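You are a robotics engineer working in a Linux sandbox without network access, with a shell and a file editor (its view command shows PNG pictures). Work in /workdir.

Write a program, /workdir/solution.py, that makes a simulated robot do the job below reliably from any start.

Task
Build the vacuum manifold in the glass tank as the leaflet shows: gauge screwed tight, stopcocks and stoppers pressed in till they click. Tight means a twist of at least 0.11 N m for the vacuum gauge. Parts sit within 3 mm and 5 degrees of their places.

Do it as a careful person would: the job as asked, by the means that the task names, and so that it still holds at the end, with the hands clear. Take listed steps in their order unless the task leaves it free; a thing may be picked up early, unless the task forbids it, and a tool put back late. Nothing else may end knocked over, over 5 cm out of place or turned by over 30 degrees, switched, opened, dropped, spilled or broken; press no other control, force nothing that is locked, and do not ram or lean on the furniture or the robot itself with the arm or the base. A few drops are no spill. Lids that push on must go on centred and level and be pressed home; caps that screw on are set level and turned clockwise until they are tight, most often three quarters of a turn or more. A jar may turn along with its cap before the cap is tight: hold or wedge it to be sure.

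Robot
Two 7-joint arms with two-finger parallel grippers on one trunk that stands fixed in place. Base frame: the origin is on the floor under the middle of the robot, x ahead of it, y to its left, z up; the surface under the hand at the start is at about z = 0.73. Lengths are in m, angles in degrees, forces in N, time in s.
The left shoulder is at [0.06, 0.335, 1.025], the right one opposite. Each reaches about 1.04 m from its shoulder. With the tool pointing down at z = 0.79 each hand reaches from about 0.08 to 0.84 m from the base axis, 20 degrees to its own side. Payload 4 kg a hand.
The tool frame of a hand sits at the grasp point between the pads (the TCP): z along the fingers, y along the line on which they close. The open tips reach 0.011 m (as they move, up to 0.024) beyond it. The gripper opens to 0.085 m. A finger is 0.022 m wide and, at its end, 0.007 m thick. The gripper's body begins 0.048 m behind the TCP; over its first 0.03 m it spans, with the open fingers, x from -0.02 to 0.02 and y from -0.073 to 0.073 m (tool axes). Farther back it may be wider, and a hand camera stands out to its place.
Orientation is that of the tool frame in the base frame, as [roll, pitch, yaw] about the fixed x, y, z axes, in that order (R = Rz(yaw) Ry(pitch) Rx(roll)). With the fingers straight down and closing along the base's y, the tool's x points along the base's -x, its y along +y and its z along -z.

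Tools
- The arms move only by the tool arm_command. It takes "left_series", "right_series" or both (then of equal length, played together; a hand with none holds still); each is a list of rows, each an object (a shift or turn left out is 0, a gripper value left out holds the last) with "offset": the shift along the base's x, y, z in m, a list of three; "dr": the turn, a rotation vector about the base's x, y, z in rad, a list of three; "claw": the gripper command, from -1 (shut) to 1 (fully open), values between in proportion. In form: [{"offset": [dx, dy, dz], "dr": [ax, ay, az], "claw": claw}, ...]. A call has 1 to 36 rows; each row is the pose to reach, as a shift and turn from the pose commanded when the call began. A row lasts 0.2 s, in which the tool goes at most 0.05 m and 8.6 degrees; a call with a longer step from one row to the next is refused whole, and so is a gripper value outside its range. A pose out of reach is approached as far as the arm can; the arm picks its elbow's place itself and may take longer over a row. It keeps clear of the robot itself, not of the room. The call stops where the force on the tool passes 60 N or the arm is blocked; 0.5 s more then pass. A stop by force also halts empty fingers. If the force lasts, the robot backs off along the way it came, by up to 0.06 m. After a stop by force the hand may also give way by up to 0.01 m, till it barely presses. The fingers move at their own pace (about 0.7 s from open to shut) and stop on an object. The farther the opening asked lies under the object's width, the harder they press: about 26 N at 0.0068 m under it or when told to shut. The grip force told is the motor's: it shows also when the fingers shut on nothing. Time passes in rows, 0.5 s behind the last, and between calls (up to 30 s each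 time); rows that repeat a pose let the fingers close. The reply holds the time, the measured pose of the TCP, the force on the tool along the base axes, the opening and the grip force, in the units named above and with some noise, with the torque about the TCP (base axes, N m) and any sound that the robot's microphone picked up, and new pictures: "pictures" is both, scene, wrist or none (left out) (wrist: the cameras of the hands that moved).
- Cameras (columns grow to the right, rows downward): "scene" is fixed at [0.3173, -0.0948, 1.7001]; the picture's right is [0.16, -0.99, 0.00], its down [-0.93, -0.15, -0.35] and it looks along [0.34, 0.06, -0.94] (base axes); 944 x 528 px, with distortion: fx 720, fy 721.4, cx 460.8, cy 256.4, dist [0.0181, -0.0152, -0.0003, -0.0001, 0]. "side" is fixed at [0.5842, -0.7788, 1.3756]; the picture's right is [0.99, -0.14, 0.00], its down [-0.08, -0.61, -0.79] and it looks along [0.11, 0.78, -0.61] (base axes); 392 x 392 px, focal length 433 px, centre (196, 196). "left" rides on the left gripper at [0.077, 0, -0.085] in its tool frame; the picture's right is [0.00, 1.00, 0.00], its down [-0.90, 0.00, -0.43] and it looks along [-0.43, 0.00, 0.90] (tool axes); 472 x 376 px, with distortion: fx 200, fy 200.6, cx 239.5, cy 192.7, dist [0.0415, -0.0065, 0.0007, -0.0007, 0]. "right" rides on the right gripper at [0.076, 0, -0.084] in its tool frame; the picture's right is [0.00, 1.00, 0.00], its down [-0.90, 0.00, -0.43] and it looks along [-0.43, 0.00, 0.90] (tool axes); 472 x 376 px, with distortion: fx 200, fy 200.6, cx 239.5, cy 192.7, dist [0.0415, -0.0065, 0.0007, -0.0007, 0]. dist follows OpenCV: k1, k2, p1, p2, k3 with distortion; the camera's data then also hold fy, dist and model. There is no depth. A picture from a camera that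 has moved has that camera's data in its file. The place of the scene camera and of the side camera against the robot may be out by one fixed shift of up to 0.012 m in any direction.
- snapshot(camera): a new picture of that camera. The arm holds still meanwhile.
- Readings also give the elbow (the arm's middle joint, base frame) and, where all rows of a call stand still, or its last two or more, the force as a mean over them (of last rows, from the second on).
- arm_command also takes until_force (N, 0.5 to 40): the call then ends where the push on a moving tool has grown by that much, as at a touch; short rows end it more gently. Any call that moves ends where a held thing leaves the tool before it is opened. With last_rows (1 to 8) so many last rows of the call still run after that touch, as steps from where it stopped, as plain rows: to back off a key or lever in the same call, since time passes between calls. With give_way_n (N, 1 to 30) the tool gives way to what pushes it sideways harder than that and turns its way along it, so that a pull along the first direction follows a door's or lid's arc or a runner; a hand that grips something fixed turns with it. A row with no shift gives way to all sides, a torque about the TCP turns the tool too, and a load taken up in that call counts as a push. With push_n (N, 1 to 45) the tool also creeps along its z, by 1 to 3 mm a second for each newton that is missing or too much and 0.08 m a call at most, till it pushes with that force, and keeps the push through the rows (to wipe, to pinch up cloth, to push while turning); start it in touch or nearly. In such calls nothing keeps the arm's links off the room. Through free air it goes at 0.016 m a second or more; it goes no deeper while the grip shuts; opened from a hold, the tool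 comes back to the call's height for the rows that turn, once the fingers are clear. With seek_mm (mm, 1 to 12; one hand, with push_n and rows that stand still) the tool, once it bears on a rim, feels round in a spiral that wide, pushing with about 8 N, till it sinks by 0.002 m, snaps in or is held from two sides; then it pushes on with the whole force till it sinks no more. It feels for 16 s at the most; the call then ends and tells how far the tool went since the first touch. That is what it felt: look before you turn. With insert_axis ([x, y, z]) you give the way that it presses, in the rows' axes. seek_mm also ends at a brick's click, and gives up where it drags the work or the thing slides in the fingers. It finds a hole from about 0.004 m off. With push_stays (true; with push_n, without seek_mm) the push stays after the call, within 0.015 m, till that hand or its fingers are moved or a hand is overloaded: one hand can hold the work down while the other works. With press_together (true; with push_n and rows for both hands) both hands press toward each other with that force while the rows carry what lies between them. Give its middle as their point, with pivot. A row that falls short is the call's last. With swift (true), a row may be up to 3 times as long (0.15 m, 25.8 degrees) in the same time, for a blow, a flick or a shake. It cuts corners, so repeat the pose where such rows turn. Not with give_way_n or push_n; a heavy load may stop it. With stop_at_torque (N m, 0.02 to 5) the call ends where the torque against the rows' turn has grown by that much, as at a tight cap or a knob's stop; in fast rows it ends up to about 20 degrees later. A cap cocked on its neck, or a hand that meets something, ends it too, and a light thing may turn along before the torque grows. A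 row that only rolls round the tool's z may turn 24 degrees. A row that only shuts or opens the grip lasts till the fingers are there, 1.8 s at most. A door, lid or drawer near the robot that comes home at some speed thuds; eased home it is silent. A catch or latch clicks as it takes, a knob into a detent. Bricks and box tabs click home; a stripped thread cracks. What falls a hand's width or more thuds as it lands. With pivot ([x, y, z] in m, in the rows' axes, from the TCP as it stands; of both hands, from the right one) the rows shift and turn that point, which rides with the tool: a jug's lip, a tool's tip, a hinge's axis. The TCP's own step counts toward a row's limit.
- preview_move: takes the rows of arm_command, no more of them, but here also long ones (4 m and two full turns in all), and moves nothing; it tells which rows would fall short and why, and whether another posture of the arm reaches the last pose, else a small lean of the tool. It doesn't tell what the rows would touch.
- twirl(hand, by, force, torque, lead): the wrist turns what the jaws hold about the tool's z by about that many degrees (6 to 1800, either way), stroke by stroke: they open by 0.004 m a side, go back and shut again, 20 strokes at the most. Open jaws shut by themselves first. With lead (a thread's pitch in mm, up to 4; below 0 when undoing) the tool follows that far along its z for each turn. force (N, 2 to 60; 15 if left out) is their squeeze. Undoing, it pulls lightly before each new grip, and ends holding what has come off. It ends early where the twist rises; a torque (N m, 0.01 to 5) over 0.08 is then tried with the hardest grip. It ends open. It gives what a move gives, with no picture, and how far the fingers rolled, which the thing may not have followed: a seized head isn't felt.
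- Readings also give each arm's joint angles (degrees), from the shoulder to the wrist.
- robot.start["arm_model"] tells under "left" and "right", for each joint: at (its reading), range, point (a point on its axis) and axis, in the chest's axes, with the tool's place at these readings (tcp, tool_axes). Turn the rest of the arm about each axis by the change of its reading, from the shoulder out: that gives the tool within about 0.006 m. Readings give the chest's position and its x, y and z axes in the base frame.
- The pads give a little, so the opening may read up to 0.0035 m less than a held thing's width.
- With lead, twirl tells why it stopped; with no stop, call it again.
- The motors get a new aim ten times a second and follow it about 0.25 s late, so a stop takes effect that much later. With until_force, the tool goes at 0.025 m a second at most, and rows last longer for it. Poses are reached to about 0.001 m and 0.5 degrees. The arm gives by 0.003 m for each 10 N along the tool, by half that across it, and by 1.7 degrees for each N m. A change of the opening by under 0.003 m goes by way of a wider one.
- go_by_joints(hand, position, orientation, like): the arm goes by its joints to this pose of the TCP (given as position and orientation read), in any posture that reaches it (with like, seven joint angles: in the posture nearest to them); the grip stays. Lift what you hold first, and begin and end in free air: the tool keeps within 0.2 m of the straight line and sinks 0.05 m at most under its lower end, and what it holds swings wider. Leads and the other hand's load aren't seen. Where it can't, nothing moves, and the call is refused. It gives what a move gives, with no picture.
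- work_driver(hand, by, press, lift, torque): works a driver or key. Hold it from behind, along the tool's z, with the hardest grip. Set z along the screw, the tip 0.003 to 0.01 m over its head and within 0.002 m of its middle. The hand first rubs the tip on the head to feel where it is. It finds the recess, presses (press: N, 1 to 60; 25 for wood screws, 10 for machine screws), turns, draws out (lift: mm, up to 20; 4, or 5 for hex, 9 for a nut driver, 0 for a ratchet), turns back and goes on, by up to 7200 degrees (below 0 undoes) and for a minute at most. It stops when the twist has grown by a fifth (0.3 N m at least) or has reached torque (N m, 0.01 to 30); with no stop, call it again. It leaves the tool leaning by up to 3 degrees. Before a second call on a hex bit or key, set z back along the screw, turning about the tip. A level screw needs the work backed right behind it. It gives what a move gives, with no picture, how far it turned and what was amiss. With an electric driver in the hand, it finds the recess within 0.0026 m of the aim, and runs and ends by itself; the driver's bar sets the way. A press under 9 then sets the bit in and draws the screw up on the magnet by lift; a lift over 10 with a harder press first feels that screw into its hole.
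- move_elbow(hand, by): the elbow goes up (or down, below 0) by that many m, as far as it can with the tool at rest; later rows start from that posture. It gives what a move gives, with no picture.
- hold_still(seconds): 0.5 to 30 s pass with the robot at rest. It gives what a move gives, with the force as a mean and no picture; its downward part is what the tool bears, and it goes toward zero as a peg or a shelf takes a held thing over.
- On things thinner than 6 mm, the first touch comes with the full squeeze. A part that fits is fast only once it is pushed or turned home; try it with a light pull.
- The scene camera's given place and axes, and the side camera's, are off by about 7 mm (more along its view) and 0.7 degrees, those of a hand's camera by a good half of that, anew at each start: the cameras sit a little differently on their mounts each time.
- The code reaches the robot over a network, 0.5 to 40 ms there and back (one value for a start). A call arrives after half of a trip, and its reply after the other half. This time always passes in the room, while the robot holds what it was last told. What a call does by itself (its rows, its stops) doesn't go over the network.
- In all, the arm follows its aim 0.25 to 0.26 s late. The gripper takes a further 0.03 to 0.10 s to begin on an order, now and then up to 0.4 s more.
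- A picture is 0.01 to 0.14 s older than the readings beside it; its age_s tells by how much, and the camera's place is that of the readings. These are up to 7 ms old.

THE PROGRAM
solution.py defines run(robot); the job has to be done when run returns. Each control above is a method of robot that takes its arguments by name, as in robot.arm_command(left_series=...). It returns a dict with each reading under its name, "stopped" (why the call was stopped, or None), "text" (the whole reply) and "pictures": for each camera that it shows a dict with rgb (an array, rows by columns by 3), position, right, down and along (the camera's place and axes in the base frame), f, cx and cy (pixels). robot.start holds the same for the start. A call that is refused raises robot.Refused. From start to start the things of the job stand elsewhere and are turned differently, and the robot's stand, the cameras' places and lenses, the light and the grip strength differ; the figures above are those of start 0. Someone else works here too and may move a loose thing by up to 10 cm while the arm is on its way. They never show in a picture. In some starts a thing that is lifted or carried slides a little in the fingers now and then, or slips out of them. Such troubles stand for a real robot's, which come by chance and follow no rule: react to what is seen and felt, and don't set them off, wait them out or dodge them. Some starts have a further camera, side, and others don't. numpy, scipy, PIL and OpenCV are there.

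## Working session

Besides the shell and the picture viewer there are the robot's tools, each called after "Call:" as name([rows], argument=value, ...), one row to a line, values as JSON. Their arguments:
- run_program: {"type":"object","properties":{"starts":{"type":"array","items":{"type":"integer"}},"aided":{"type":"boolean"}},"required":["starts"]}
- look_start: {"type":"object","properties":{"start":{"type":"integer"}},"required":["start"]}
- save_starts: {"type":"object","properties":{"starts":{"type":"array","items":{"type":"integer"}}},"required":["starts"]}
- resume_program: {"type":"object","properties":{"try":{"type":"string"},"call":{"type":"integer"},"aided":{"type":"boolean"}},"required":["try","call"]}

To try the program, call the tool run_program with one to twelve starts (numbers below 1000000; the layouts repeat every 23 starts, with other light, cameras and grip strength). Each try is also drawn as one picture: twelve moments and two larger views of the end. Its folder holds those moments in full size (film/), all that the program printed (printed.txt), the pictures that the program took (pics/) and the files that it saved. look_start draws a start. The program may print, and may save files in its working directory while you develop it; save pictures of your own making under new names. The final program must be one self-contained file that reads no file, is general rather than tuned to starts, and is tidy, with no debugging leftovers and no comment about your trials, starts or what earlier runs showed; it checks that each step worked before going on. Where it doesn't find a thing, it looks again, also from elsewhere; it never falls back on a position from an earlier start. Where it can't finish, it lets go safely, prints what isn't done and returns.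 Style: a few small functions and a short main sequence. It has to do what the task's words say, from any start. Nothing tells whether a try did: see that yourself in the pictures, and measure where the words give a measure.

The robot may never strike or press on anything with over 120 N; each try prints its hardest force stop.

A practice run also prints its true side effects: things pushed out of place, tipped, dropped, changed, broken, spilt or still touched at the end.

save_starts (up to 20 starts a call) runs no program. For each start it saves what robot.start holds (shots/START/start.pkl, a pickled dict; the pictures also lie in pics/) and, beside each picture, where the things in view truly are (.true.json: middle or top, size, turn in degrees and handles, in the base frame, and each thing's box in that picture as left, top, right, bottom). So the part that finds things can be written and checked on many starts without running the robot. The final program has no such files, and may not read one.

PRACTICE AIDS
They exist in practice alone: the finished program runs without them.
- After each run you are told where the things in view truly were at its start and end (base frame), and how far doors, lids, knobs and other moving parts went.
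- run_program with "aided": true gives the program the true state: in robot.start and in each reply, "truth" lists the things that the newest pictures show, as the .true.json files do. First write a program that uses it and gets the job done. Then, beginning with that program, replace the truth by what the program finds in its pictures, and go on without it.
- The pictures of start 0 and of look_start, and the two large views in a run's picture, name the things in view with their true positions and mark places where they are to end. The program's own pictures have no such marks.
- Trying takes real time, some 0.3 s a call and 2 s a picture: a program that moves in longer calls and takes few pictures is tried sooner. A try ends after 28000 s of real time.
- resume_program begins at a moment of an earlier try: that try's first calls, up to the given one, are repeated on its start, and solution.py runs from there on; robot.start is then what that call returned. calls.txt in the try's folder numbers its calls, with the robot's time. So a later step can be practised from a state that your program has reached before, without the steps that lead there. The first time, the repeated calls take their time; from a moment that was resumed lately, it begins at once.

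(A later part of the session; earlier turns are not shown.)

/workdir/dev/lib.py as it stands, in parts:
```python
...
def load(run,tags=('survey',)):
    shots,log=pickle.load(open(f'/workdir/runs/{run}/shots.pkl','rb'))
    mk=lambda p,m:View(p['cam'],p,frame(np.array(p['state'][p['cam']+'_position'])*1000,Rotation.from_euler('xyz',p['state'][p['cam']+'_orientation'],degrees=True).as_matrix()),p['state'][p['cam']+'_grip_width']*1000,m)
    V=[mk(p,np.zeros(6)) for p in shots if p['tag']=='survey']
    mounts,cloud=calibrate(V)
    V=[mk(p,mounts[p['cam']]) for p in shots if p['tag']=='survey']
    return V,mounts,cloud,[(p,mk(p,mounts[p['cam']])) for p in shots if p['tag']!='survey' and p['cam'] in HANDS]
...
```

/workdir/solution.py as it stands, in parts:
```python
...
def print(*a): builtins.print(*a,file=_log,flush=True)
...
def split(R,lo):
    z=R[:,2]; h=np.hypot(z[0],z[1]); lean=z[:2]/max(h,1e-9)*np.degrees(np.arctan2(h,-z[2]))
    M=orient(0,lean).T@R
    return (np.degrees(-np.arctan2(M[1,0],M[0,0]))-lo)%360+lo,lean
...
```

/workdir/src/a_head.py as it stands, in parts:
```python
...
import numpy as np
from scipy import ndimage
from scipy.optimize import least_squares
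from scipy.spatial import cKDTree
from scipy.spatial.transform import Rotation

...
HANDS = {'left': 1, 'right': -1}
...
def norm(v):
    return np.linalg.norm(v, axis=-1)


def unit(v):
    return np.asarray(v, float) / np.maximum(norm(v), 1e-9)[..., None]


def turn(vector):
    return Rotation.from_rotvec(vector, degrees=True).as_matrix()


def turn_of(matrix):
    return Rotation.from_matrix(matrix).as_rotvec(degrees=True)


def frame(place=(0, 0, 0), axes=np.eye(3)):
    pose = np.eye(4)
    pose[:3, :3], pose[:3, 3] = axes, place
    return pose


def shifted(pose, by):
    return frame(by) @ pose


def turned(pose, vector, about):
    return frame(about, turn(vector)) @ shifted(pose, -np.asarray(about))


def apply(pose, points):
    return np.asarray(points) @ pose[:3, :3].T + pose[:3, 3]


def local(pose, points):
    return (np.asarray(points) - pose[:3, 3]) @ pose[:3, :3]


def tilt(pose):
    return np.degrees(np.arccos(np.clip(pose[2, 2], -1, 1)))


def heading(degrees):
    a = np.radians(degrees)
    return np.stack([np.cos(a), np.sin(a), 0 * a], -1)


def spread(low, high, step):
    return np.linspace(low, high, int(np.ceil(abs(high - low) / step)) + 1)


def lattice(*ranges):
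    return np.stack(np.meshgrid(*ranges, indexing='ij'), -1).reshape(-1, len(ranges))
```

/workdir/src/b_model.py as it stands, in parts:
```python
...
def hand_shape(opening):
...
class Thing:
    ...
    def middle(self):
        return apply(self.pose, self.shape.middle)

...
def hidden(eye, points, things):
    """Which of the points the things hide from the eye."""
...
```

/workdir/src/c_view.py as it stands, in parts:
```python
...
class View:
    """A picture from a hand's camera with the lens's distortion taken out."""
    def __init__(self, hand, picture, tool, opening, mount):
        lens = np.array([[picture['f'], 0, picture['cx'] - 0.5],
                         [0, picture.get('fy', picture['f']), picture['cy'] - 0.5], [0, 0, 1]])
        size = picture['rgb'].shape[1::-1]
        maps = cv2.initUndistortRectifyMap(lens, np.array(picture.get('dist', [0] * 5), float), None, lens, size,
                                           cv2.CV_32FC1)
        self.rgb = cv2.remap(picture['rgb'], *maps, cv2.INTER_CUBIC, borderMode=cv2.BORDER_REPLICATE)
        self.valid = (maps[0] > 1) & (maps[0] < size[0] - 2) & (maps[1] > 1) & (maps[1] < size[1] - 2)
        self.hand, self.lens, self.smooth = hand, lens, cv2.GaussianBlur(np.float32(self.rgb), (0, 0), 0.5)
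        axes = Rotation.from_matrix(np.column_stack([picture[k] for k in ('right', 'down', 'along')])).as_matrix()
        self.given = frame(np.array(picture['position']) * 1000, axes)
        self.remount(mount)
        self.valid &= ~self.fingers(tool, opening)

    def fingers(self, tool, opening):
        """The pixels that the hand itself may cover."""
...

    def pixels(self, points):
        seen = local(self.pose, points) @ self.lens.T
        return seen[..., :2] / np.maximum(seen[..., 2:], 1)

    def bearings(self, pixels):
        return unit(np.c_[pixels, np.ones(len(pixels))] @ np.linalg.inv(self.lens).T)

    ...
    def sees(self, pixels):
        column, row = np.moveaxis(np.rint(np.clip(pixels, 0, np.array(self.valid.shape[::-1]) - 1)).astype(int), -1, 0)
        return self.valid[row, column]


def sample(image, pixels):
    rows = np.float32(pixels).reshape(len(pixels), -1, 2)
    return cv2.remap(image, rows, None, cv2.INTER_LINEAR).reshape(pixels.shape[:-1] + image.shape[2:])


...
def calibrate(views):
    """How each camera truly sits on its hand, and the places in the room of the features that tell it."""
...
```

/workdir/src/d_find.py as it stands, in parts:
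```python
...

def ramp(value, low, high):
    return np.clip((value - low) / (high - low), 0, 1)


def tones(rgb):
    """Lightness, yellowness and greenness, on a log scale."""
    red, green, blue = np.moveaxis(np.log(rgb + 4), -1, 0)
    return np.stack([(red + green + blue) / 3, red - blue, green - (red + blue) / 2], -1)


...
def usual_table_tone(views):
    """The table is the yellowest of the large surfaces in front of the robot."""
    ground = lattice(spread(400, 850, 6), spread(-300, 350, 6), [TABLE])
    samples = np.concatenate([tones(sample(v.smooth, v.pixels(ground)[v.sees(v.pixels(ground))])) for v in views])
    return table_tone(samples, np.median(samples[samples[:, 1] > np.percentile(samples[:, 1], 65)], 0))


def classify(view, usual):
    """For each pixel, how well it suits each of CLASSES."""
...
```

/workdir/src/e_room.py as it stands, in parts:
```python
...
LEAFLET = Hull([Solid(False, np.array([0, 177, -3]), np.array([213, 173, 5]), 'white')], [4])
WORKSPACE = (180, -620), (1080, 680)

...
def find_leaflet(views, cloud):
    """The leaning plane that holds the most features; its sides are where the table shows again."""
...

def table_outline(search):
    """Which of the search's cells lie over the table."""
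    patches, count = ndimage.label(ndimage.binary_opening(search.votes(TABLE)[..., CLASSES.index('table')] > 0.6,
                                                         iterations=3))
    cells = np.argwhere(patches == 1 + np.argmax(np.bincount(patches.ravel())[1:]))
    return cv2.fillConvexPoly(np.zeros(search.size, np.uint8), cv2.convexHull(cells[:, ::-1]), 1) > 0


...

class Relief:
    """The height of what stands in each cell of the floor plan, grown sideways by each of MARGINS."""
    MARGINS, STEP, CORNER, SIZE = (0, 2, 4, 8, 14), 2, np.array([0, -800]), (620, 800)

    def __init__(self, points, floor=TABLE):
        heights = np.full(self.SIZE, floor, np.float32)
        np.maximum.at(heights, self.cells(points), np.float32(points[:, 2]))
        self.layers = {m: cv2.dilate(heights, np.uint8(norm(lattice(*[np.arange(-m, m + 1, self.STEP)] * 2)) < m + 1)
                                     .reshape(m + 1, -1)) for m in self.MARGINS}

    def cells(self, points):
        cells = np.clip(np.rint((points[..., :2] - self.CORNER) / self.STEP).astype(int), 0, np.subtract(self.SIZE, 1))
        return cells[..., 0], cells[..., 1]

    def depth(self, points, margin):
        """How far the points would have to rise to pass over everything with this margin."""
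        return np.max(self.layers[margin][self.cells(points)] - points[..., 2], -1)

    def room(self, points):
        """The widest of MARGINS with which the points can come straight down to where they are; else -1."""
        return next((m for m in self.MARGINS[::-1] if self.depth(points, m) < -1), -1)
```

View /workdir/pics/a.png

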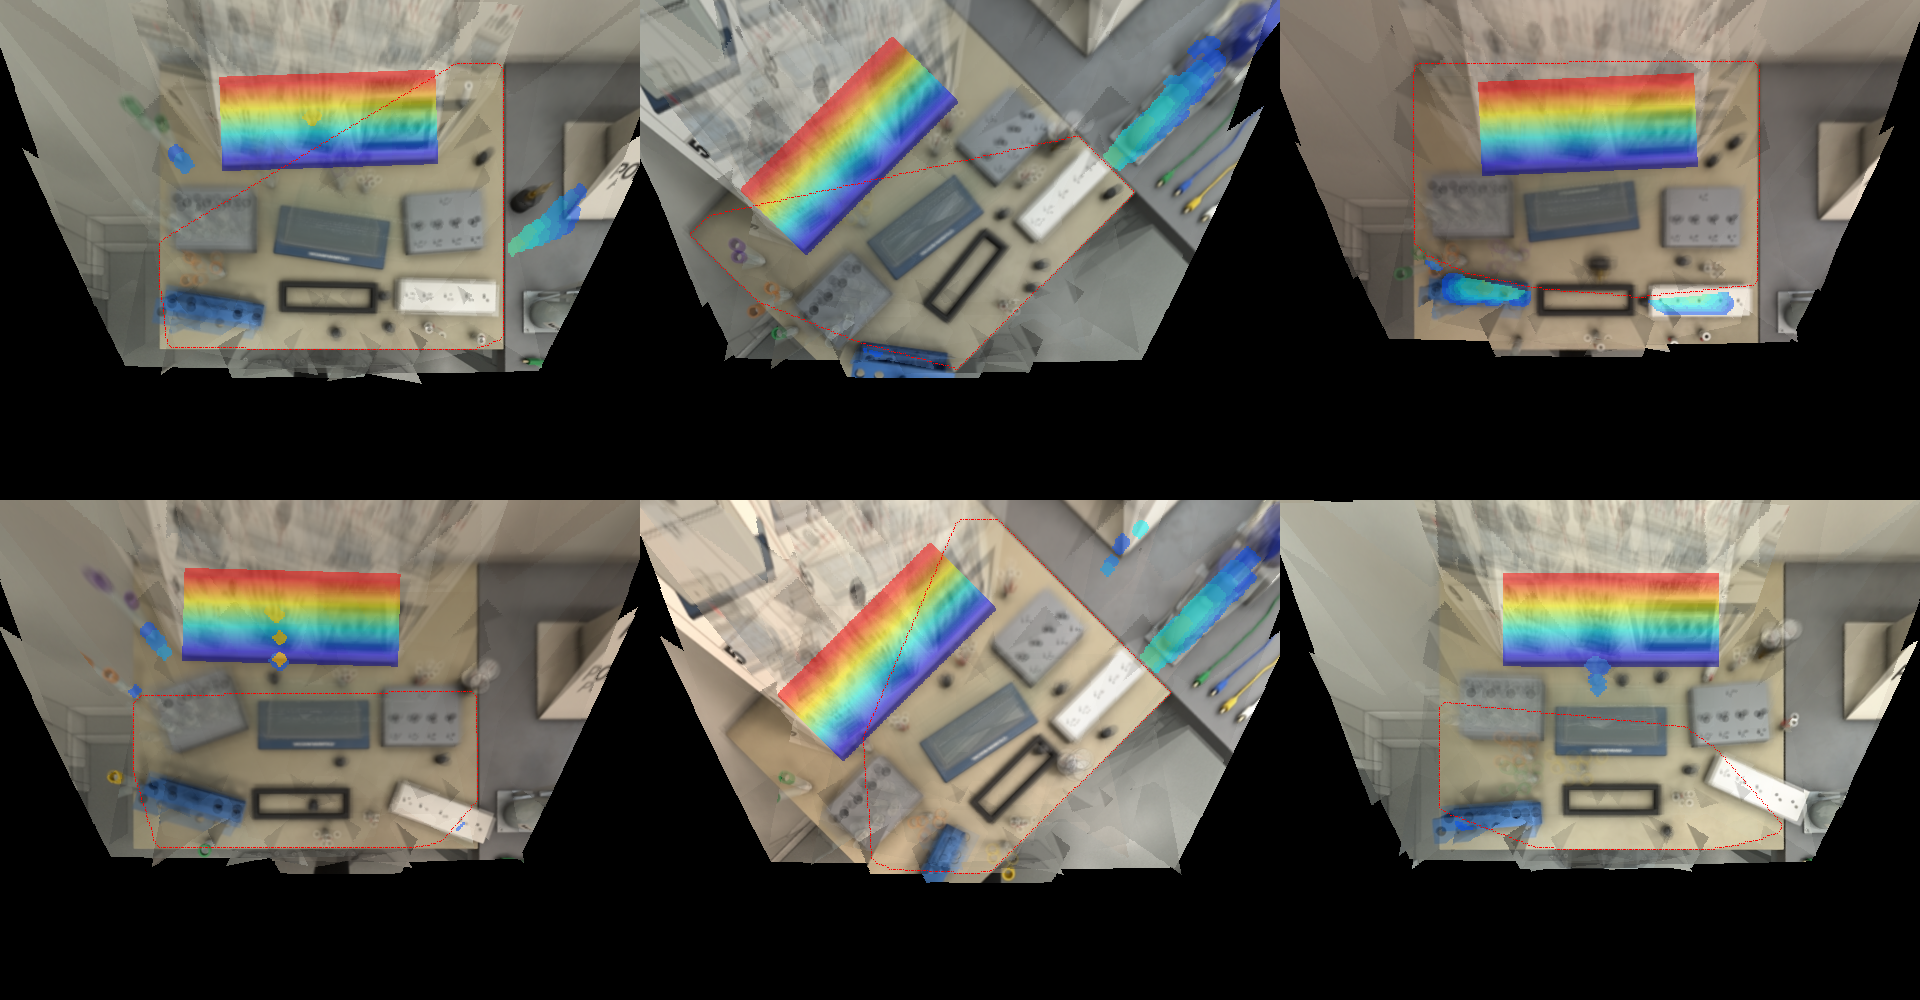

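```bash
cd /workdir; python3 - <<'E'
s=open('src/e_room.py').read()
a=s.index('def table_outline'); b=s.index('class Relief')
s=s[:a]+'''def table_frame(leaflet):
    """At the middle of the leaflet's foot: x along it, y away from the reader."""
    across = leaflet.pose[:3, 0]
    return frame(leaflet.pose[:3, 3], np.column_stack([across, np.cross(Z, across), Z]))


def table_points(leaflet, step):
    """Points on the table and a little beyond it, but for those under the leaflet."""
    points = lattice(spread(-TABLE_HALF - 50, TABLE_HALF + 50, step), spread(-380, 210, step), [15])
    return apply(table_frame(leaflet), points[(points[:, 1] < -5) | (np.abs(points[:, 0]) > 225)])


def beside_table(leaflet):
    """Heights for a Relief that allow for other people's things to either side of the table."""
    cells = lattice(*map(np.arange, Relief.SIZE)) * Relief.STEP + Relief.CORNER
    out = np.abs(local(table_frame(leaflet), np.c_[cells, np.zeros(len(cells))])[:, 0]) - TABLE_HALF
    return (TABLE + 160 * ramp(out, 20, 60) + 180 * ramp(out, 110, 200) * (cells[:, 0] > 530)).reshape(Relief.SIZE)


'''+s[b:]
s=s.replace("WORKSPACE = (180, -620), (1080, 680)","TABLE_HALF = 345")
open('src/e_room.py','w').write(s)

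s=open('src/a_head.py').read()
a=s.index('def frame'); b=s.index('def heading')
s=s[:a]+'''def frame(place=(0, 0, 0), axes=np.eye(3)):
    pose = np.zeros((*np.broadcast_shapes(np.shape(place)[:-1], np.shape(axes)[:-2]), 4, 4))
    pose[..., :3, :3], pose[..., :3, 3], pose[..., 3, 3] = axes, place, 1
    return pose


def shifted(pose, by):
    return frame(by) @ pose


def turned(pose, vector, about):
    return frame(about, turn(vector)) @ shifted(pose, -np.asarray(about))


def apply(pose, points):
    place = pose[..., None, :3, 3] if np.ndim(points) > 1 else pose[..., :3, 3]
    return points @ np.swapaxes(pose[..., :3, :3], -1, -2) + place


def local(pose, points):
    return apply(inv(pose), points)


def tilt(pose):
    return np.degrees(np.arccos(np.clip(pose[..., 2, 2], -1, 1)))


def gap(a, b):
    """The shift and the turn that lead from pose a to pose b."""
    return b[..., :3, 3] - a[..., :3, 3], turn_of(b[..., :3, :3] @ np.swapaxes(a[..., :3, :3], -1, -2))


def ramp(value, low, high):
    return np.clip((value - low) / (high - low), 0, 1)


def bearing(v):
    return np.degrees(np.arctan2(v[..., 1], v[..., 0]))


'''+s[b:]
s=s.replace("from scipy import ndimage","from numpy.linalg import inv\nfrom scipy import ndimage").replace("from scipy.spatial import cKDTree\n","").replace("import Rotation","import Rotation, Slerp")
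open('src/a_head.py','w').write(s)
s=open('src/d_find.py').read()
s=s.replace('''def ramp(value, low, high):
    return np.clip((value - low) / (high - low), 0, 1)


''','')
open('src/d_find.py','w').write(s)
s=open('src/c_view.py').read()
s=s.replace("np.linalg.inv","inv")
open('src/c_view.py','w').write(s)
E
cat > src/f_arm.py <<'E'

# ---------------------------------------------------------------- moving an arm

UPPER_ARM, FOREARM, WRIST, REACH = 421, 314.5, 310, 718
DOWN = np.diag([-1, 1, -1])


class Trouble(Exception):
    """A step did not work."""


def attitude(spin, lean):
    """The tool's axes: fingers down, spun about the vertical, then leaning by a level vector of degrees."""
    return turn(np.cross(lean, Z)) @ turn(np.multiply.outer(spin, Z)) @ DOWN


def paced(poses, step, angle=8):
    """Poses along the way through these, at most a step and an angle apart; the first is left out."""
    shift, turning = gap(poses[:-1], poses[1:])
    times = np.r_[0, np.cumsum(np.maximum(norm(shift) / step, norm(turning) / angle) + 1e-6)]
    ticks = spread(0, times[-1], 1)[1:]
    return frame(np.transpose([np.interp(ticks, times, poses[:, i, 3]) for i in range(3)]),
                 Slerp(times, Rotation.from_matrix(poses[:, :3, :3]))(ticks).as_matrix())


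class Arm:
    def __init__(self, robot, hand):
        self.robot, self.hand, self.side = robot, hand, HANDS[hand]
        self.shoulder = np.array(robot.start['chest position']) * 1000 + [60, 335 * self.side, 0]
        self.mount, self.load, self.hold, self.parked, self.sounds = np.zeros(6), None, None, False, []
        self.read(robot.start)

    def read(self, reply):
        """Take in a reply. The load, if there is one, moves with the hand, as hold tells."""
        place, angles, opening, self.force, self.torque, elbow = (np.array(reply[f'{self.hand}_{name}']) for name in (
            'position', 'orientation', 'grip_width', 'ft_force', 'wrist_torque', 'elbow'))
        self.pose = frame(place * 1000, Rotation.from_euler('xyz', angles, degrees=True).as_matrix())
        self.opening, self.elbow, self.stopped = opening * 1000, elbow * 1000, reply['stopped']
        self.sounds += re.findall(r'snap|pop', ' '.join(re.findall(r'heard:.*', reply['text'])))
        if self.load:
            self.load.pose = self.pose @ self.hold
        return reply

    def picture(self):
        return self.hand, self.read(self.robot.snapshot(camera=self.hand))['pictures'][self.hand], self.pose, self.opening

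    def body(self):
        return Thing('hand', self.pose, hand_shape(round(self.opening)))

    def outline(self):
        """Points on the hand and its load, in the tool's frame."""
        skin = hand_shape(round(self.opening)).skin
        return np.r_[skin, apply(self.hold, self.load.shape.skin[::3])] if self.load else skin

    def posture(self, poses):
        """The way from shoulder to wrist, the lean, and the twist of the wrist away from the arm's bearing."""
        span = poses[..., :3, 3] - WRIST * poses[..., :3, 2] - self.shoulder
        lean = unit(poses[..., :3, 2] * [1, 1, 0]) * (180 - tilt(poses))[..., None]
        spin = np.degrees(np.arctan2(-poses[..., 1, 0] - poses[..., 0, 1], poses[..., 1, 1] - poses[..., 0, 0]))
        return span, lean, (self.side * (spin - bearing(span)) + 25) % 360 - 25

    def stance(self, place, lean, twist):
        span = place - WRIST * attitude(0, lean)[..., 2] - self.shoulder
        return frame(place, attitude(bearing(span) + self.side * twist, lean))

    def strain(self, poses):
        """How near the poses are to the arm's limits: 0 is easy, beyond 1 is out of reach."""
        span, _, twist = self.posture(poses)
        far, ahead = norm(span), unit(span)
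        cosine = np.clip((far ** 2 + FOREARM ** 2 - UPPER_ARM ** 2) / (2 * far * FOREARM), -1, 1)[..., None]
        forearm = ahead * cosine - unit(Z - ahead * ahead[..., 2:]) * np.sqrt(1 - cosine ** 2)
        bend = np.degrees(np.arccos(np.clip(np.sum(forearm * poses[..., :3, 2], -1), -1, 1)))
        return np.max([0 * far, 1 + (far - REACH) / 60, (400 - far) / 80, (bend - 97) / 13,
                       (np.abs(twist - 160) - 125) / 25], 0)

    def within_reach(self, poses):
        span = self.posture(poses)[0]
        excess = norm(span[:, :2]) - np.sqrt(np.maximum(REACH ** 2 - span[:, 2] ** 2, 300 ** 2))
        return shifted(poses, -unit(span * [1, 1, 0]) * np.maximum(excess, 0)[:, None])

    def route(self, start, goal, relief, outline):
        """Poses that lead from the start over all that is in the way to the goal."""
        ends = np.array([start, goal])
        span, lean, twist = self.posture(ends)
        spin = bearing(span) + self.side * twist
        effort = max(norm(gap(start, goal)[0]) / 15, (np.ptp(spin) + norm(lean[1] - lean[0])) / 6, 1)
        shares = np.c_[spread(1, 0, 1 / effort), spread(0, 1, 1 / effort)]
        poses = frame(shares @ ends[:, :3, 3], attitude(shares @ spin, shares @ lean))
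        for _ in range(3):
            rise = ndimage.maximum_filter1d(np.maximum(relief.depth(apply(poses, outline), 14) + 15, 0), 3)
            heights = poses[:, 2, 3] + rise
            poses[:, 2, 3] = np.minimum(np.maximum.accumulate(heights), np.maximum.accumulate(heights[::-1])[::-1])
            poses = self.within_reach(poses)
        return np.concatenate([[start], poses, [goal]])

    def rows(self, poses):
        return [{'offset': list(shift / 1000), 'dr': list(np.radians(turning))}
                for shift, turning in zip(*gap(self.pose, np.array(poses)))]

    def manages(self, poses):
        """Whether the arm can go through these poses from where it is."""
        some = poses[np.unique(np.int_(np.linspace(0, len(poses) - 1, 36)))]
        try:
            return 'every row is in reach' in self.robot.preview_move(**{f'{self.hand}_series': self.rows(some)})['text']
        except self.robot.Refused:
            return False

    def command(self, poses, opening=None, **options):
        rows = self.rows(poses)
        if opening is not None:
            rows[0]['claw'] = opening / 42.5 - 1
        self.parked = False
        self.read(self.robot.arm_command(**{f'{self.hand}_series': rows}, **options))

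    def follow(self, poses, step=40, **options):
        """Go through the poses; returns whether something stopped the hand."""
        rows = paced(np.array([self.pose, *poses]), step)
        for part in np.array_split(np.r_[rows, rows[-1:]], len(rows) // 35 + 1):
            self.command([*paced(np.array([self.pose, part[0]]), 48, 8.5), *part[1:]], **options)
            if self.stopped:
                return True
        return False

    def settle(self, pose, within=0.6, tries=3):
        """Take out the error that a move has left."""
        for _ in range(tries):
            shift, turning = gap(self.pose, pose)
            if norm(shift[:2]) < within and abs(shift[2]) < 1.5 and norm(turning) < 0.5:
                break
            self.follow([pose], 10)

    def grip(self, opening):
        self.command([self.pose], opening)
E
cat > src/g_look.py <<'E'

# ---------------------------------------------------------------- looking round

OUTLOOKS = [((480, 230, 950), (0, 0, 0), 20), ((560, 50, 930), (20, 0, 0), 35), ((550, 100, 940), (25, -15, 0), 120),
            ((560, 190, 930), (42, 0, 0), 205), ((540, 70, 930), (15, 0, 0), 215), ((550, 120, 940), (25, 15, 0), 295)]
PARTS = ['tank', 'rack', 'gasket', 'cover', 'tube stand', 'parts stand', 'gauge', *CARTRIDGES,
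         *['tube', 'stopcock', 'stopper'] * 4]


class Bench:
    """The two arms, and what is known of the table in front of them."""

    def __init__(self, robot):
        self.arms = [Arm(robot, hand) for hand in HANDS]
        self.things, self.views, self.tones, self.beside = [], [], {}, TABLE

    def the(self, kind):
        return next(thing for thing in self.things if thing.kind == kind)

    def relief(self, arm, floor=TABLE):
        """What this arm has to pass over, with room for unknown things up to the floor."""
        others = [other.body() for other in self.arms if other is not arm]
        points = np.concatenate([thing.skin for thing in self.things + others if thing is not arm.load])
        return Relief(points, np.maximum(self.beside, floor))

    def travel(self, arm, goal, floor=TABLE):
        """Take the hand to the goal; the other hand makes way unless it holds something."""
        for other in self.arms:
            if other is not arm and not other.load:
                self.park(other, floor)
        if arm.follow(arm.route(arm.pose, goal, self.relief(arm, floor), arm.outline())):
            raise Trouble(f'the {arm.hand} hand was stopped on its way')

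    def park(self, arm, floor=TABLE):
        if not arm.parked:
            twist = np.clip(arm.posture(arm.pose)[2], 0, 240)
            goal = arm.stance(np.array([380, 500 * arm.side, 1000]), 0 * Z, twist)
            arm.follow(arm.route(arm.pose, goal, self.relief(arm, floor), arm.outline()))
            arm.parked = True

    def view(self, arm):
        view = View(*arm.picture(), arm.mount)
        classify(view, self.tones[arm.hand])
        self.views.append(view)
        return view

    def first_look(self):
        """Look at the table from a few fixed, high poses; that tells how the cameras sit and where the leaflet is."""
        pictures = []
        for arm in self.arms:
            for place, lean, twist in OUTLOOKS:
                mirror = np.array([1, arm.side, 1])
                self.travel(arm, arm.stance(place * mirror, lean * mirror, twist))
                pictures.append(arm.picture())
        mounts, cloud = calibrate([View(*picture, np.zeros(6)) for picture in pictures])
        self.views = [View(*picture, mounts[picture[0]]) for picture in pictures]
        for arm in self.arms:
            views = [view for view in self.views if view.hand == arm.hand]
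            arm.mount, arm.camera, self.tones[arm.hand] = mounts[arm.hand], views[0], usual_table_tone(views)
        for view in self.views:
            classify(view, self.tones[view.hand])
        self.things = [find_leaflet(self.views, cloud)]
        self.beside = beside_table(self.the('leaflet'))

    def viewpoints(self, arm, aims, distance, relief):
        """Poses of the hand, clear of everything, from which its camera has one of the aims in the middle."""
        leans = np.r_[[(0, 0)], lattice((22, 45), (-70, -35, 0, 35, 70))]
        aim, lean, twist = lattice(range(len(aims)), range(len(leans)), (30, 80, 130, 180, 230, 290)).T
        lean = heading(bearing(aims[aim] - arm.shoulder) + leans[lean, 1]) * leans[lean, :1]
        sight = apply(arm.camera.on_hand, np.array([0, -0.2, 0.98]) * distance)
        poses = arm.stance(aims[aim], lean, twist) @ frame(-sight)
        rise = relief.depth(apply(poses, arm.outline()[::2]), 14) + 15
        poses = shifted(poses, Z * np.maximum(rise, 0)[:, None])
        return poses[(arm.strain(poses) < 1) & (rise < 120)]

    def next_view(self, arms, points, need, earlier, distance, floor):
        """The arm and the pose whose view best adds to what the earlier ones show of the points."""
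        some = np.random.default_rng(len(self.views)).choice(len(points), 10, p=need ** 2 / np.sum(need ** 2))
        aims = np.r_[[need @ points / need.sum()], points[some] if np.ptp(points, axis=0).max() > distance else points[:0]]
        eyes, options = np.array([view.eye for view in earlier] + [1e4 * Z]), []
        for arm in arms:
            poses = self.viewpoints(arm, aims, distance, self.relief(arm, floor))
            cameras = poses @ arm.camera.on_hand
            fresh = ramp(norm(cameras[:, None, :3, 3] - eyes).min(1), 0, distance / 2)
            shift, turning = gap(arm.pose, poses) if len(poses) else (poses[:, 0], poses[:, 0])
            ease = 1 / (1 + norm(shift) / 2000 + norm(turning) / 700 + arm.strain(poses) / 10 + arm.parked / 4)
            gains = np.minimum(arm.camera.worth(points, distance, cameras) * fresh[:, None], need) * ease[:, None]
            blocks = self.things + [other.body() for other in self.arms if other is not arm and not other.parked]
            options += [(gains[i, ~hidden(cameras[i, :3, 3], points, blocks)].sum(), arm, poses[i])
                        for i in np.argsort(-gains.sum(1))[:30]]
        for gain, arm, pose in sorted(options, key=lambda option: -option[0])[:8]:
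            if gain > 0.035 * len(points) and arm.manages(arm.route(arm.pose, pose, self.relief(arm, floor), arm.outline())):
                return arm, pose
        return None, None

    def look_over(self, points, want, distance, floor, views=()):
        """Add views, from about this distance, till each point has been seen from as many sides as wanted."""
        views, arms = list(views), [arm for arm in self.arms if not arm.load]
        for _ in range(24):
            seen = sum(view.worth(points, distance) * ~hidden(view.eye, points, self.things) for view in views)
            need = np.clip(want - seen + np.zeros(len(points)), 0, 1)
            arm, pose = self.next_view(arms, points, need, views, distance, floor) if need.mean() > 0.04 else (None, None)
            if not arm:
                break
            self.travel(arm, pose, floor)
            views.append(self.view(arm))
        return views
E
python3 - <<'E'
s=open('/workdir/src/c_view.py').read()
s=s.replace('''        self.valid &= ~self.fingers(tool, opening)
''','''        self.on_hand = inv(tool) @ self.pose
        self.valid &= ~self.fingers(tool, opening)
''')
s=s.replace('''    def pixels(self, points):
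        seen = local(self.pose, points) @ self.lens.T
''','''    def pixels(self, points, pose=None):
        seen = local(self.pose if pose is None else pose, points) @ self.lens.T
''')
s=s.replace('''        return self.valid[row, column]
''','''        return self.valid[row, column]

    def worth(self, points, distance, pose=None):
        """How well the camera, here or at the given poses, sees each point: 1 from within that distance."""
        far = norm(local(self.pose if pose is None else pose, points))
        return self.sees(self.pixels(points, pose)) * np.minimum(distance / far, 1) ** 3
''')
open('/workdir/src/c_view.py','w').write(s)
E
cat > dev/debug.py <<'E'

# ---- development only
import pickle, time, builtins, traceback
np.set_printoptions(precision=1, suppress=True, linewidth=200)
_log = open('log.txt', 'w'); _shots = []; _calls = [0]; _t0 = time.time(); _now = [0]
def log(*a): builtins.print(f'[{_calls[0]} {_now[0]:.0f}]', *a, file=_log, flush=True)
class Spy:
    def __init__(s, robot): s.r = robot; s.start = robot.start; s.Refused = robot.Refused
    def __getattr__(s, name):
        def call(**kw):
            try: r = getattr(s.r, name)(**kw)
            except s.Refused as e: log('REFUSED', name, e); raise
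            _calls[0] += 1; _now[0] = r.get('time_s', _now[0])
            ex = [l for l in r['text'].split('\n') if l and not any(l.startswith(k) for k in ('left_', 'right_', 'time_s', 'chest', 'left joints', 'right joints'))]
            if name == 'snapshot':
                h = kw['camera']; p = dict(r['pictures'][h]); p['rgb'] = cv2.imencode('.png', p['rgb'])[1]
                _shots.append(dict(p, cam=h, call=_calls[0], state={k: v for k, v in r.items() if k not in ('pictures', 'text')})); log('  snap', len(_shots) - 1, h)
            elif name == 'preview_move':
                if 'every row is in reach' not in r['text']: log('  preview', ' '.join(ex)[:300])
            else:
                h = kw.get('hand') or ('left' if 'left_series' in kw else 'right'); rows = kw.get(h + '_series', [])
                log('  ', h[0], name[:3], len(rows), *[f'{k}={v}' for k, v in kw.items() if 'series' not in k and k != 'insert_axis'], 'p', np.array(r[h + '_position']) * 1000, 'w', round(r[h + '_grip_width'] * 1000, 1),
                    'F', r[h + '_ft_force'], 'Mz', r[h + '_wrist_torque'][2], *(['q', np.int_(r[h + '_joint angles']), 'el', round(r[h + '_elbow'][2], 2)] if len(rows) > 8 else []), *[e[:60] if e.startswith('stopped in') and 'changed by' in e else e[:250] for e in ex])
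            return r
        return call
def save(extra=None): pickle.dump((_shots, extra), open('shots.pkl', 'wb'))
E
cat > dev/m1.py <<'E'
def run(robot):
    b = Bench(Spy(robot))
    try:
        b.first_look(); log('mounts', *[a.mount for a in b.arms], 'leaflet', b.things[0].pose[:3, 3])
        b.look_over(table_points(b.the('leaflet'), 30), 3, 300, TABLE + 120, b.views)
        for a in b.arms: b.park(a, TABLE + 120)
    except Exception: log(traceback.format_exc()); print('EXC')
    print('views', len(b.views), 'real', round(time.time() - _t0)); save()
E
cat > dev/build.sh <<'E'
#!/bin/bash
cd /workdir; cat src/[a-y]_*.py dev/debug.py dev/$1.py > solution.py; python3 -m py_compile solution.py && wc -l solution.py
E
chmod +x dev/build.sh; dev/build.sh m1; cd dev; python3 t12.py 006_start0 | cut -c1-400
```

```text
1014 solution.py
t 12 0 missing ['stopcock', 'stopcock', 'stopcock'] ('BAD', 'gauge', array([ 710., -398.,  750.]), 180, (array([ 696.41, -373.25,  749.  ]), 100, np.float64(0.4))) ('BAD', 'stopcock', array([739., -89., 746.]), 0, (array([ 466.32, -214.3 ,  746.47]), 0, np.float64(0.75)))
     gaset91 parnd88 tannk88 racck84 cover81 tubnd70 orage84 stoer81 stoer80 stoer79 stoer79 tubbe79 tubbe77 yelow76 stock75 tubbe74 tubbe71 purle66 green62 gauge40/100
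     false: tube41[ 632. -372.  738.] tube41[ 632. -372.  738.] tube41[ 632. -372.  738.]
```

Call:
run_program(starts=[1,20])

```text
start 1: the program ran to its end; ended at 4 s after 3 calls; force stops 0; side effects: none; picture: runs/018_start1/film.png
truly, at the start (base frame, m): manifold tank middle [0.686, 0.151, 0.778], turned -92.0 degrees; collecting rack middle [0.574, 0.334, 0.77], turned -95.0 degrees; tank gasket middle [0.569, 0.095, 0.735], turned -90.0 degrees; manifold cover middle [0.545, -0.13, 0.739], turned -81.0 degrees; collecting tube middle [0.726, 0.409, 0.771], turned -86.0 degrees; orange cartridge middle [0.488, 0.406, 0.765], turned 49.0 degrees; collecting tube middle [0.728, 0.373, 0.771], turned -86.0 degrees; green cartridge middle [0.661, 0.404, 0.765], turned -149.0 degrees; collecting tube middle [0.731, 0.337, 0.771], turned -86.0 degrees; purple cartridge middle [0.502, 0.256, 0.765], turned -135.0 degrees; collecting tube middle [0.733, 0.301, 0.771], turned -86.0 degrees; yellow cartridge middle [0.507, 0.354, 0.765], turned -130.0 degrees; vacuum gauge middle [0.871, -0.145, 0.75], turned 31.0 degrees; stopcock middle [0.803, 0.15, 0.746], turned -99.0 degrees; cartridge stopper middle [0.562, 0.079, 0.739], turned 23.0 degrees; stopcock middle [0.665, -0.002, 0.746], turned -18.0 degrees
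truly, at the end (base frame, m): manifold tank middle [0.686, 0.151, 0.778], turned -92.0 degrees; collecting rack middle [0.574, 0.334, 0.77], turned -95.0 degrees; tank gasket middle [0.569, 0.095, 0.735], turned -90.0 degrees; manifold cover middle [0.545, -0.13, 0.739], turned -81.0 degrees; collecting tube middle [0.726, 0.409, 0.771], turned -86.0 degrees; orange cartridge middle [0.488, 0.406, 0.765], turned 49.0 degrees; collecting tube middle [0.728, 0.373, 0.771], turned -86.0 degrees; green cartridge middle [0.661, 0.404, 0.765], turned -149.0 degrees; collecting tube middle [0.731, 0.337, 0.771], turned -86.0 degrees; purple cartridge middle [0.502, 0.256, 0.765], turned -135.0 degrees; collecting tube middle [0.733, 0.301, 0.771], turned -86.0 degrees; yellow cartridge middle [0.507, 0.354, 0.765], turned -130.0 degrees; vacuum gauge middle [0.871, -0.145, 0.75], turned 31.0 degrees; stopcock middle [0.803, 0.15, 0.746], turned -99.0 degrees; cartridge stopper middle [0.562, 0.079, 0.739], turned 23.0 degrees; stopcock middle [0.665, -0.002, 0.746], turned -18.0 degrees
EXC
views 0 real 4

start 20: the program ran to its end; ended at 4 s after 3 calls; force stops 0; side effects: none; picture: runs/018_start20/film.png
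truly, at the start (base frame, m): manifold tank middle [0.656, -0.013, 0.778], turned -45.0 degrees; collecting rack middle [0.398, 0.034, 0.77], turned 152.0 degrees; tank gasket middle [0.552, -0.123, 0.735], turned -41.0 degrees; manifold cover middle [0.726, -0.31, 0.739], turned 151.0 degrees; collecting tube middle [0.457, 0.182, 0.771], turned -45.0 degrees; orange cartridge middle [0.443, 0.216, 0.765], turned 61.0 degrees; collecting tube middle [0.482, 0.157, 0.771], turned -45.0 degrees; green cartridge middle [0.672, 0.114, 0.765], turned 83.0 degrees; collecting tube middle [0.508, 0.132, 0.771], turned -45.0 degrees; purple cartridge middle [0.431, 0.118, 0.765], turned 52.0 degrees; collecting tube middle [0.533, 0.106, 0.771], turned -45.0 degrees; yellow cartridge middle [0.593, 0.27, 0.765], turned -98.0 degrees; vacuum gauge middle [0.625, -0.115, 0.75], turned -159.0 degrees; stopcock middle [0.951, -0.085, 0.746], turned 28.0 degrees; cartridge stopper middle [0.479, 0.073, 0.739], turned 133.0 degrees; stopcock middle [0.71, 0.086, 0.746], turned -147.0 degrees
truly, at the end (base frame, m): manifold tank middle [0.656, -0.013, 0.778], turned -45.0 degrees; collecting rack middle [0.398, 0.034, 0.77], turned 152.0 degrees; tank gasket middle [0.552, -0.123, 0.735], turned -41.0 degrees; manifold cover middle [0.726, -0.31, 0.739], turned 151.0 degrees; collecting tube middle [0.457, 0.182, 0.771], turned -45.0 degrees; orange cartridge middle [0.443, 0.216, 0.765], turned 61.0 degrees; collecting tube middle [0.482, 0.157, 0.771], turned -45.0 degrees; green cartridge middle [0.672, 0.114, 0.765], turned 83.0 degrees; collecting tube middle [0.508, 0.132, 0.771], turned -45.0 degrees; purple cartridge middle [0.431, 0.118, 0.765], turned 52.0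 degrees; collecting tube middle [0.533, 0.106, 0.771], turned -45.0 degrees; yellow cartridge middle [0.593, 0.27, 0.765], turned -98.0 degrees; vacuum gauge middle [0.625, -0.115, 0.75], turned -159.0 degrees; stopcock middle [0.951, -0.085, 0.746], turned 28.0 degrees; cartridge stopper middle [0.479, 0.073, 0.739], turned 133.0 degrees; stopcock middle [0.71, 0.086, 0.746], turned -147.0 degrees
EXC
views 0 real 4
```

```bash
cd /workdir; cat runs/018_start1/log.txt | cut -c1-300
```

```text
[1 3]    r arm 11 p [ 380.5 -500.9  998.3] w 85.3 F [-0.4, 0.4, -0.2] Mz -0.02 q [-34  10  -6 103   1  65 150] el 1.44
[2 4]    l arm 5 p [483.5 231.5 950.3] w 85.4 F [-0.1, -0.3, -0.3] Mz 0.02
[3 4]   snap 0 left
[3 4] Traceback (most recent call last):
  File "solution.py", line 1010, in run
    b.first_look(); log('mounts', *[a.mount for a in b.arms], 'leaflet', b.things[0].pose[:3, 3])
    ~~~~~~~~~~~~^^
  File "solution.py", line 927, in first_look
    pictures.append(arm.picture())
                    ~~~~~~~~~~~^^
  File "solution.py", line 785, in picture
    return self.hand, self.read(self.robot.snapshot(camera=self.hand))['pictures'][self.hand], self.pose, self.opening
                      ~~~~~~~~~^^^^^^^^^^^^^^^^^^^^^^^^^^^^^^^^^^^^^^^
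  File "solution.py", line 775, in read
    place, angles, opening, self.force, self.torque, elbow = (np.array(reply[f'{self.hand}_{name}']) for name in (
    ^^^^^^^^^^^^^^^^^^^^^^^^^^^^^^^^^^^^^^^^^^^^^^^^^^^^^^
  File "solution.py", line 775, in <genexpr>
    place, angles, opening, self.force, self.torque, elbow = (np.array(reply[f'{self.hand}_{name}']) for name in (
                                                                       ~~~~~^^^^^^^^^^^^^^^^^^^^^^^
KeyError: 'left_position'
```

```bash
cd /workdir; python3 - <<'E'
s=open('src/f_arm.py').read()
s=s.replace("self.read(self.robot.snapshot(camera=self.hand))['pictures']","self.robot.snapshot(camera=self.hand)['pictures']").replace('''            self.load.pose = self.pose @ self.hold
        return reply
''','''            self.load.pose = self.pose @ self.hold
''')
open('src/f_arm.py','w').write(s)
E
cat > dev/t16.py <<'E'
# smoke test of the survey with a kinematic stand-in that replays saved pictures
from lib import *
import copy
shots,_=pickle.load(open('/workdir/runs/007_start6/shots.pkl','rb'))
class Fake:
    class Refused(Exception): pass
    def __init__(s):
        s.start=pickle.load(open('/workdir/shots/6/start.pkl','rb')); s.st=dict(s.start); s.q={h:[p for p in shots if p['tag']=='survey' and p['cam']==h] for h in HANDS}; s.n=0; s.t=0
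    def arm_command(s,**kw):
        h='left' if 'left_series' in kw else 'right'; rows=kw[h+'_series']; assert len(rows)<=36
        P=np.array([[0,0,0]]+[r['offset'] for r in rows]); R=Rotation.from_rotvec([[0,0,0]]+[r['dr'] for r in rows])
        assert norm(np.diff(P,axis=0)).max()<0.05 and np.degrees((R[1:]*R[:-1].inv()).magnitude()).max()<8.6
        s.st[h+'_position']=list(s.st[h+'_position']+P[-1]); s.st[h+'_orientation']=list((R[-1]*Rotation.from_euler('xyz',s.st[h+'_orientation'],degrees=True)).as_euler('xyz',degrees=True)); s.t+=0.5+0.2*len(rows)
        print(h,len(rows),np.array(s.st[h+'_position'])*1000,'top',(s.st[h+'_position'][2]-P[-1,2]+P[:,2].max())*1000//1,round(s.t))
        return s.st
    def preview_move(s,**kw): return {'text':'every row is in reach'}
    def snapshot(s,camera):
        if s.q[camera]:
            p=s.q[camera].pop(0); s.q[camera+'l']=p; s.tool=p['state']
        else:
            p=dict(s.q[camera+'l']); T=frame(np.array(s.st[camera+'_position'])*1000,Rotation.from_euler('xyz',s.st[camera+'_orientation'],degrees=True).as_matrix())@CAM
            p.update(position=T[:3,3]/1000,right=T[:3,0],down=T[:3,1],along=T[:3,2])
        return {'pictures':{camera:p}}
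CAM=frame((77, 0, -85), np.array([[0, 1, 0], [-0.9026, 0, -0.4306], [-0.4306, 0, 0.9026]]).T)
f=Fake(); b=Bench(f)
old=Arm.picture
def pic(self):
    first=bool(f.q[self.hand]); h,p,pose,o=old(self)
    if first: pose=frame(np.array(p['state'][h+'_position'])*1000,Rotation.from_euler('xyz',p['state'][h+'_orientation'],degrees=True).as_matrix())
    return h,p,pose,o
Arm.picture=pic
t=time.time(); b.first_look(); print(time.time()-t)
b.look_over(table_points(b.the('leaflet'), 30), 3, 300, TABLE + 120, b.views); print(len(b.views),time.time()-t)
E
cd dev; python3 t16.py
```

```text
right 10 [ 380. -500. 1000.] top 1091.0 2
left 5 [480. 230. 950.] top 1086.0 4
left 6 [560.  50. 930.] top 950.0 6
left 14 [550. 100. 940.] top 940.0 9
left 11 [560. 190. 930.] top 940.0 12
left 5 [540.  70. 930.] top 930.0 13
left 11 [550. 120. 940.] top 940.0 16
left 12 [ 380.  500. 1000.] top 1000.0 19
right 9 [ 480. -230.  950.] top 1000.0 21
right 6 [560. -50. 930.] top 950.0 23
right 14 [ 550. -100.  940.] top 940.0 26
right 11 [ 560. -190.  930.] top 940.0 29
right 5 [540. -70. 930.] top 930.0 30
right 11 [ 550. -120.  940.] top 940.0 33
1.4850645065307617
right 7 [ 655.28 -305.05  935.5 ] top 940.0 35
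right 9 [ 787.49 -318.55  937.86] top 937.0 37
right 13 [ 380. -500. 1000.] top 1013.0 40
left 6 [436.63 332.11 936.91] top 1000.0 42
left 10 [768.2  383.71 934.36] top 936.0 44
left 10 [804.13 352.86 935.6 ] top 935.0 47
left 13 [ 380.  500. 1000.] top 1010.0 50
right 8 [ 453.03 -365.14  941.48] top 1000.0 52
right 19 [ 647.45 -332.23  919.01] top 941.0 56
right 19 [ 831.73 -301.04  897.72] top 919.0 61
right 19 [442.97 276.81 908.63] top 908.0 65
20 2.6270127296447754
```

```bash
cd /workdir; python3 - <<'E'
s=open('src/f_arm.py').read()
s=s.replace("(np.abs(twist - 160) - 125) / 25], 0)","(np.abs(twist - 160) - 125) / 25, (-self.side * span[..., 1] - 400) / 130], 0)")
open('src/f_arm.py','w').write(s)
E
dev/build.sh m1
```

```text
1013 solution.py
```

Call:
run_program(starts=[1,20,21])

```text
start 1: the program ran to its end; ended at 49 s after 49 calls; force stops 0; side effects: none; picture: runs/019_start1/film.png
truly, at the start (base frame, m): manifold tank middle [0.686, 0.151, 0.778], turned -92.0 degrees; collecting rack middle [0.574, 0.334, 0.77], turned -95.0 degrees; tank gasket middle [0.569, 0.095, 0.735], turned -90.0 degrees; manifold cover middle [0.545, -0.13, 0.739], turned -81.0 degrees; collecting tube middle [0.726, 0.409, 0.771], turned -86.0 degrees; orange cartridge middle [0.488, 0.406, 0.765], turned 49.0 degrees; collecting tube middle [0.728, 0.373, 0.771], turned -86.0 degrees; green cartridge middle [0.661, 0.404, 0.765], turned -149.0 degrees; collecting tube middle [0.731, 0.337, 0.771], turned -86.0 degrees; purple cartridge middle [0.502, 0.256, 0.765], turned -135.0 degrees; collecting tube middle [0.733, 0.301, 0.771], turned -86.0 degrees; yellow cartridge middle [0.507, 0.354, 0.765], turned -130.0 degrees; vacuum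 gauge middle [0.871, -0.145, 0.75], turned 31.0 degrees; stopcock middle [0.803, 0.15, 0.746], turned -99.0 degrees; cartridge stopper middle [0.562, 0.079, 0.739], turned 23.0 degrees; stopcock middle [0.665, -0.002, 0.746], turned -18.0 degrees
truly, at the end (base frame, m): manifold tank middle [0.686, 0.151, 0.778], turned -92.0 degrees; collecting rack middle [0.574, 0.334, 0.77], turned -95.0 degrees; tank gasket middle [0.569, 0.095, 0.735], turned -90.0 degrees; manifold cover middle [0.545, -0.13, 0.739], turned -81.0 degrees; collecting tube middle [0.726, 0.409, 0.771], turned -86.0 degrees; orange cartridge middle [0.488, 0.406, 0.765], turned 49.0 degrees; collecting tube middle [0.728, 0.373, 0.771], turned -86.0 degrees; green cartridge middle [0.661, 0.404, 0.765], turned -149.0 degrees; collecting tube middle [0.731, 0.337, 0.771], turned -86.0 degrees; purple cartridge middle [0.502, 0.256, 0.765], turned -135.0 degrees; collecting tube middle [0.733, 0.301, 0.771], turned -86.0 degrees; yellow cartridge middle [0.507, 0.354, 0.765], turned -130.0 degrees; vacuum gauge middle [0.871, -0.145, 0.75], turned 31.0 degrees; stopcock middle [0.803, 0.15, 0.746], turned -99.0 degrees; cartridge stopper middle [0.562, 0.079, 0.739], turned 23.0 degrees; stopcock middle [0.665, -0.002, 0.746], turned -18.0 degrees
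views 15 real 65

start 20: the program ran to its end; ended at 56 s after 41 calls; force stops 1, the hardest at 62 N; side effects: none; picture: runs/019_start20/film.png
truly, at the start (base frame, m): manifold tank middle [0.656, -0.013, 0.778], turned -45.0 degrees; collecting rack middle [0.398, 0.034, 0.77], turned 152.0 degrees; tank gasket middle [0.552, -0.123, 0.735], turned -41.0 degrees; manifold cover middle [0.726, -0.31, 0.739], turned 151.0 degrees; collecting tube middle [0.457, 0.182, 0.771], turned -45.0 degrees; orange cartridge middle [0.443, 0.216, 0.765], turned 61.0 degrees; collecting tube middle [0.482, 0.157, 0.771], turned -45.0 degrees; green cartridge middle [0.672, 0.114, 0.765], turned 83.0 degrees; collecting tube middle [0.508, 0.132, 0.771], turned -45.0 degrees; purple cartridge middle [0.431, 0.118, 0.765], turned 52.0 degrees; collecting tube middle [0.533, 0.106, 0.771], turned -45.0 degrees; yellow cartridge middle [0.593, 0.27, 0.765], turned -98.0 degrees; vacuum gauge middle [0.625, -0.115, 0.75], turned -159.0 degrees; stopcock middle [0.951, -0.085, 0.746], turned 28.0 degrees; cartridge stopper middle [0.479, 0.073, 0.739], turned 133.0 degrees; stopcock middle [0.71, 0.086, 0.746], turned -147.0 degrees
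truly, at the end (base frame, m): manifold tank middle [0.656, -0.013, 0.778], turned -45.0 degrees; collecting rack middle [0.398, 0.034, 0.77], turned 152.0 degrees; tank gasket middle [0.552, -0.123, 0.735], turned -41.0 degrees; manifold cover middle [0.726, -0.31, 0.739], turned 151.0 degrees; collecting tube middle [0.457, 0.182, 0.771], turned -45.0 degrees; orange cartridge middle [0.443, 0.216, 0.765], turned 61.0 degrees; collecting tube middle [0.482, 0.157, 0.771], turned -45.0 degrees; green cartridge middle [0.672, 0.114, 0.765], turned 83.0 degrees; collecting tube middle [0.508, 0.132, 0.771], turned -45.0 degrees; purple cartridge middle [0.431, 0.118, 0.765], turned 52.0 degrees; collecting tube middle [0.533, 0.106, 0.771], turned -45.0 degrees; yellow cartridge middle [0.593, 0.27, 0.765], turned -98.0 degrees; vacuum gauge middle [0.625, -0.115, 0.75], turned -159.0 degrees; stopcock middle [0.951, -0.085, 0.746], turned 28.0 degrees; cartridge stopper middle [0.479, 0.073, 0.739], turned 133.0 degrees; stopcock middle [0.71, 0.086, 0.746], turned -147.0 degrees
EXC
views 16 real 71

start 21: the program ran to its end; ended at 49 s after 51 calls; force stops 0; side effects: none; picture: runs/019_start21/film.png
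truly, at the start (base frame, m): manifold tank middle [0.652, 0.118, 0.778], turned -90.0 degrees; collecting rack middle [0.513, 0.414, 0.77], turned 13.0 degrees; tank gasket middle [0.511, 0.111, 0.735], turned -89.0 degrees; manifold cover middle [0.512, -0.098, 0.739], turned -88.0 degrees; collecting tube middle [0.652, 0.406, 0.771], turned -90.0 degrees; orange cartridge middle [0.749, -0.002, 0.765], turned 89.0 degrees; collecting tube middle [0.652, 0.37, 0.771], turned -90.0 degrees; green cartridge middle [0.727, 0.183, 0.765], turned 79.0 degrees; collecting tube middle [0.652, 0.334, 0.771], turned -90.0 degrees; purple cartridge middle [0.51, 0.261, 0.765], turned 148.0 degrees; collecting tube middle [0.652, 0.298, 0.771], turned -90.0 degrees; yellow cartridge middle [0.792, 0.379, 0.765], turned 46.0 degrees; vacuum gauge middle [0.869, -0.15, 0.75], turned 13.0 degrees; stopcock middle [0.687, -0.206, 0.746], turned -95.0 degrees; cartridge stopper middle [0.504, 0.131, 0.739], turned -1.0 degrees; stopcock middle [0.451, -0.113, 0.746], turned 37.0 degrees
truly, at the end (base frame, m): manifold tank middle [0.652, 0.118, 0.778], turned -90.0 degrees; collecting rack middle [0.513, 0.414, 0.77], turned 13.0 degrees; tank gasket middle [0.511, 0.111, 0.735], turned -89.0 degrees; manifold cover middle [0.512, -0.098, 0.739], turned -88.0 degrees; collecting tube middle [0.652, 0.406, 0.771], turned -90.0 degrees; orange cartridge middle [0.749, -0.002, 0.765], turned 89.0 degrees; collecting tube middle [0.652, 0.37, 0.771], turned -90.0 degrees; green cartridge middle [0.727, 0.183, 0.765], turned 79.0 degrees; collecting tube middle [0.652, 0.334, 0.771], turned -90.0 degrees; purple cartridge middle [0.51, 0.261, 0.765], turned 148.0 degrees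; collecting tube middle [0.652, 0.298, 0.771], turned -90.0 degrees; yellow cartridge middle [0.792, 0.379, 0.765], turned 46.0 degrees; vacuum gauge middle [0.869, -0.15, 0.75], turned 13.0 degrees; stopcock middle [0.687, -0.206, 0.746], turned -95.0 degrees; cartridge stopper middle [0.504, 0.131, 0.739], turned -1.0 degrees; stopcock middle [0.451, -0.113, 0.746], turned 37.0 degrees
views 16 real 68
```

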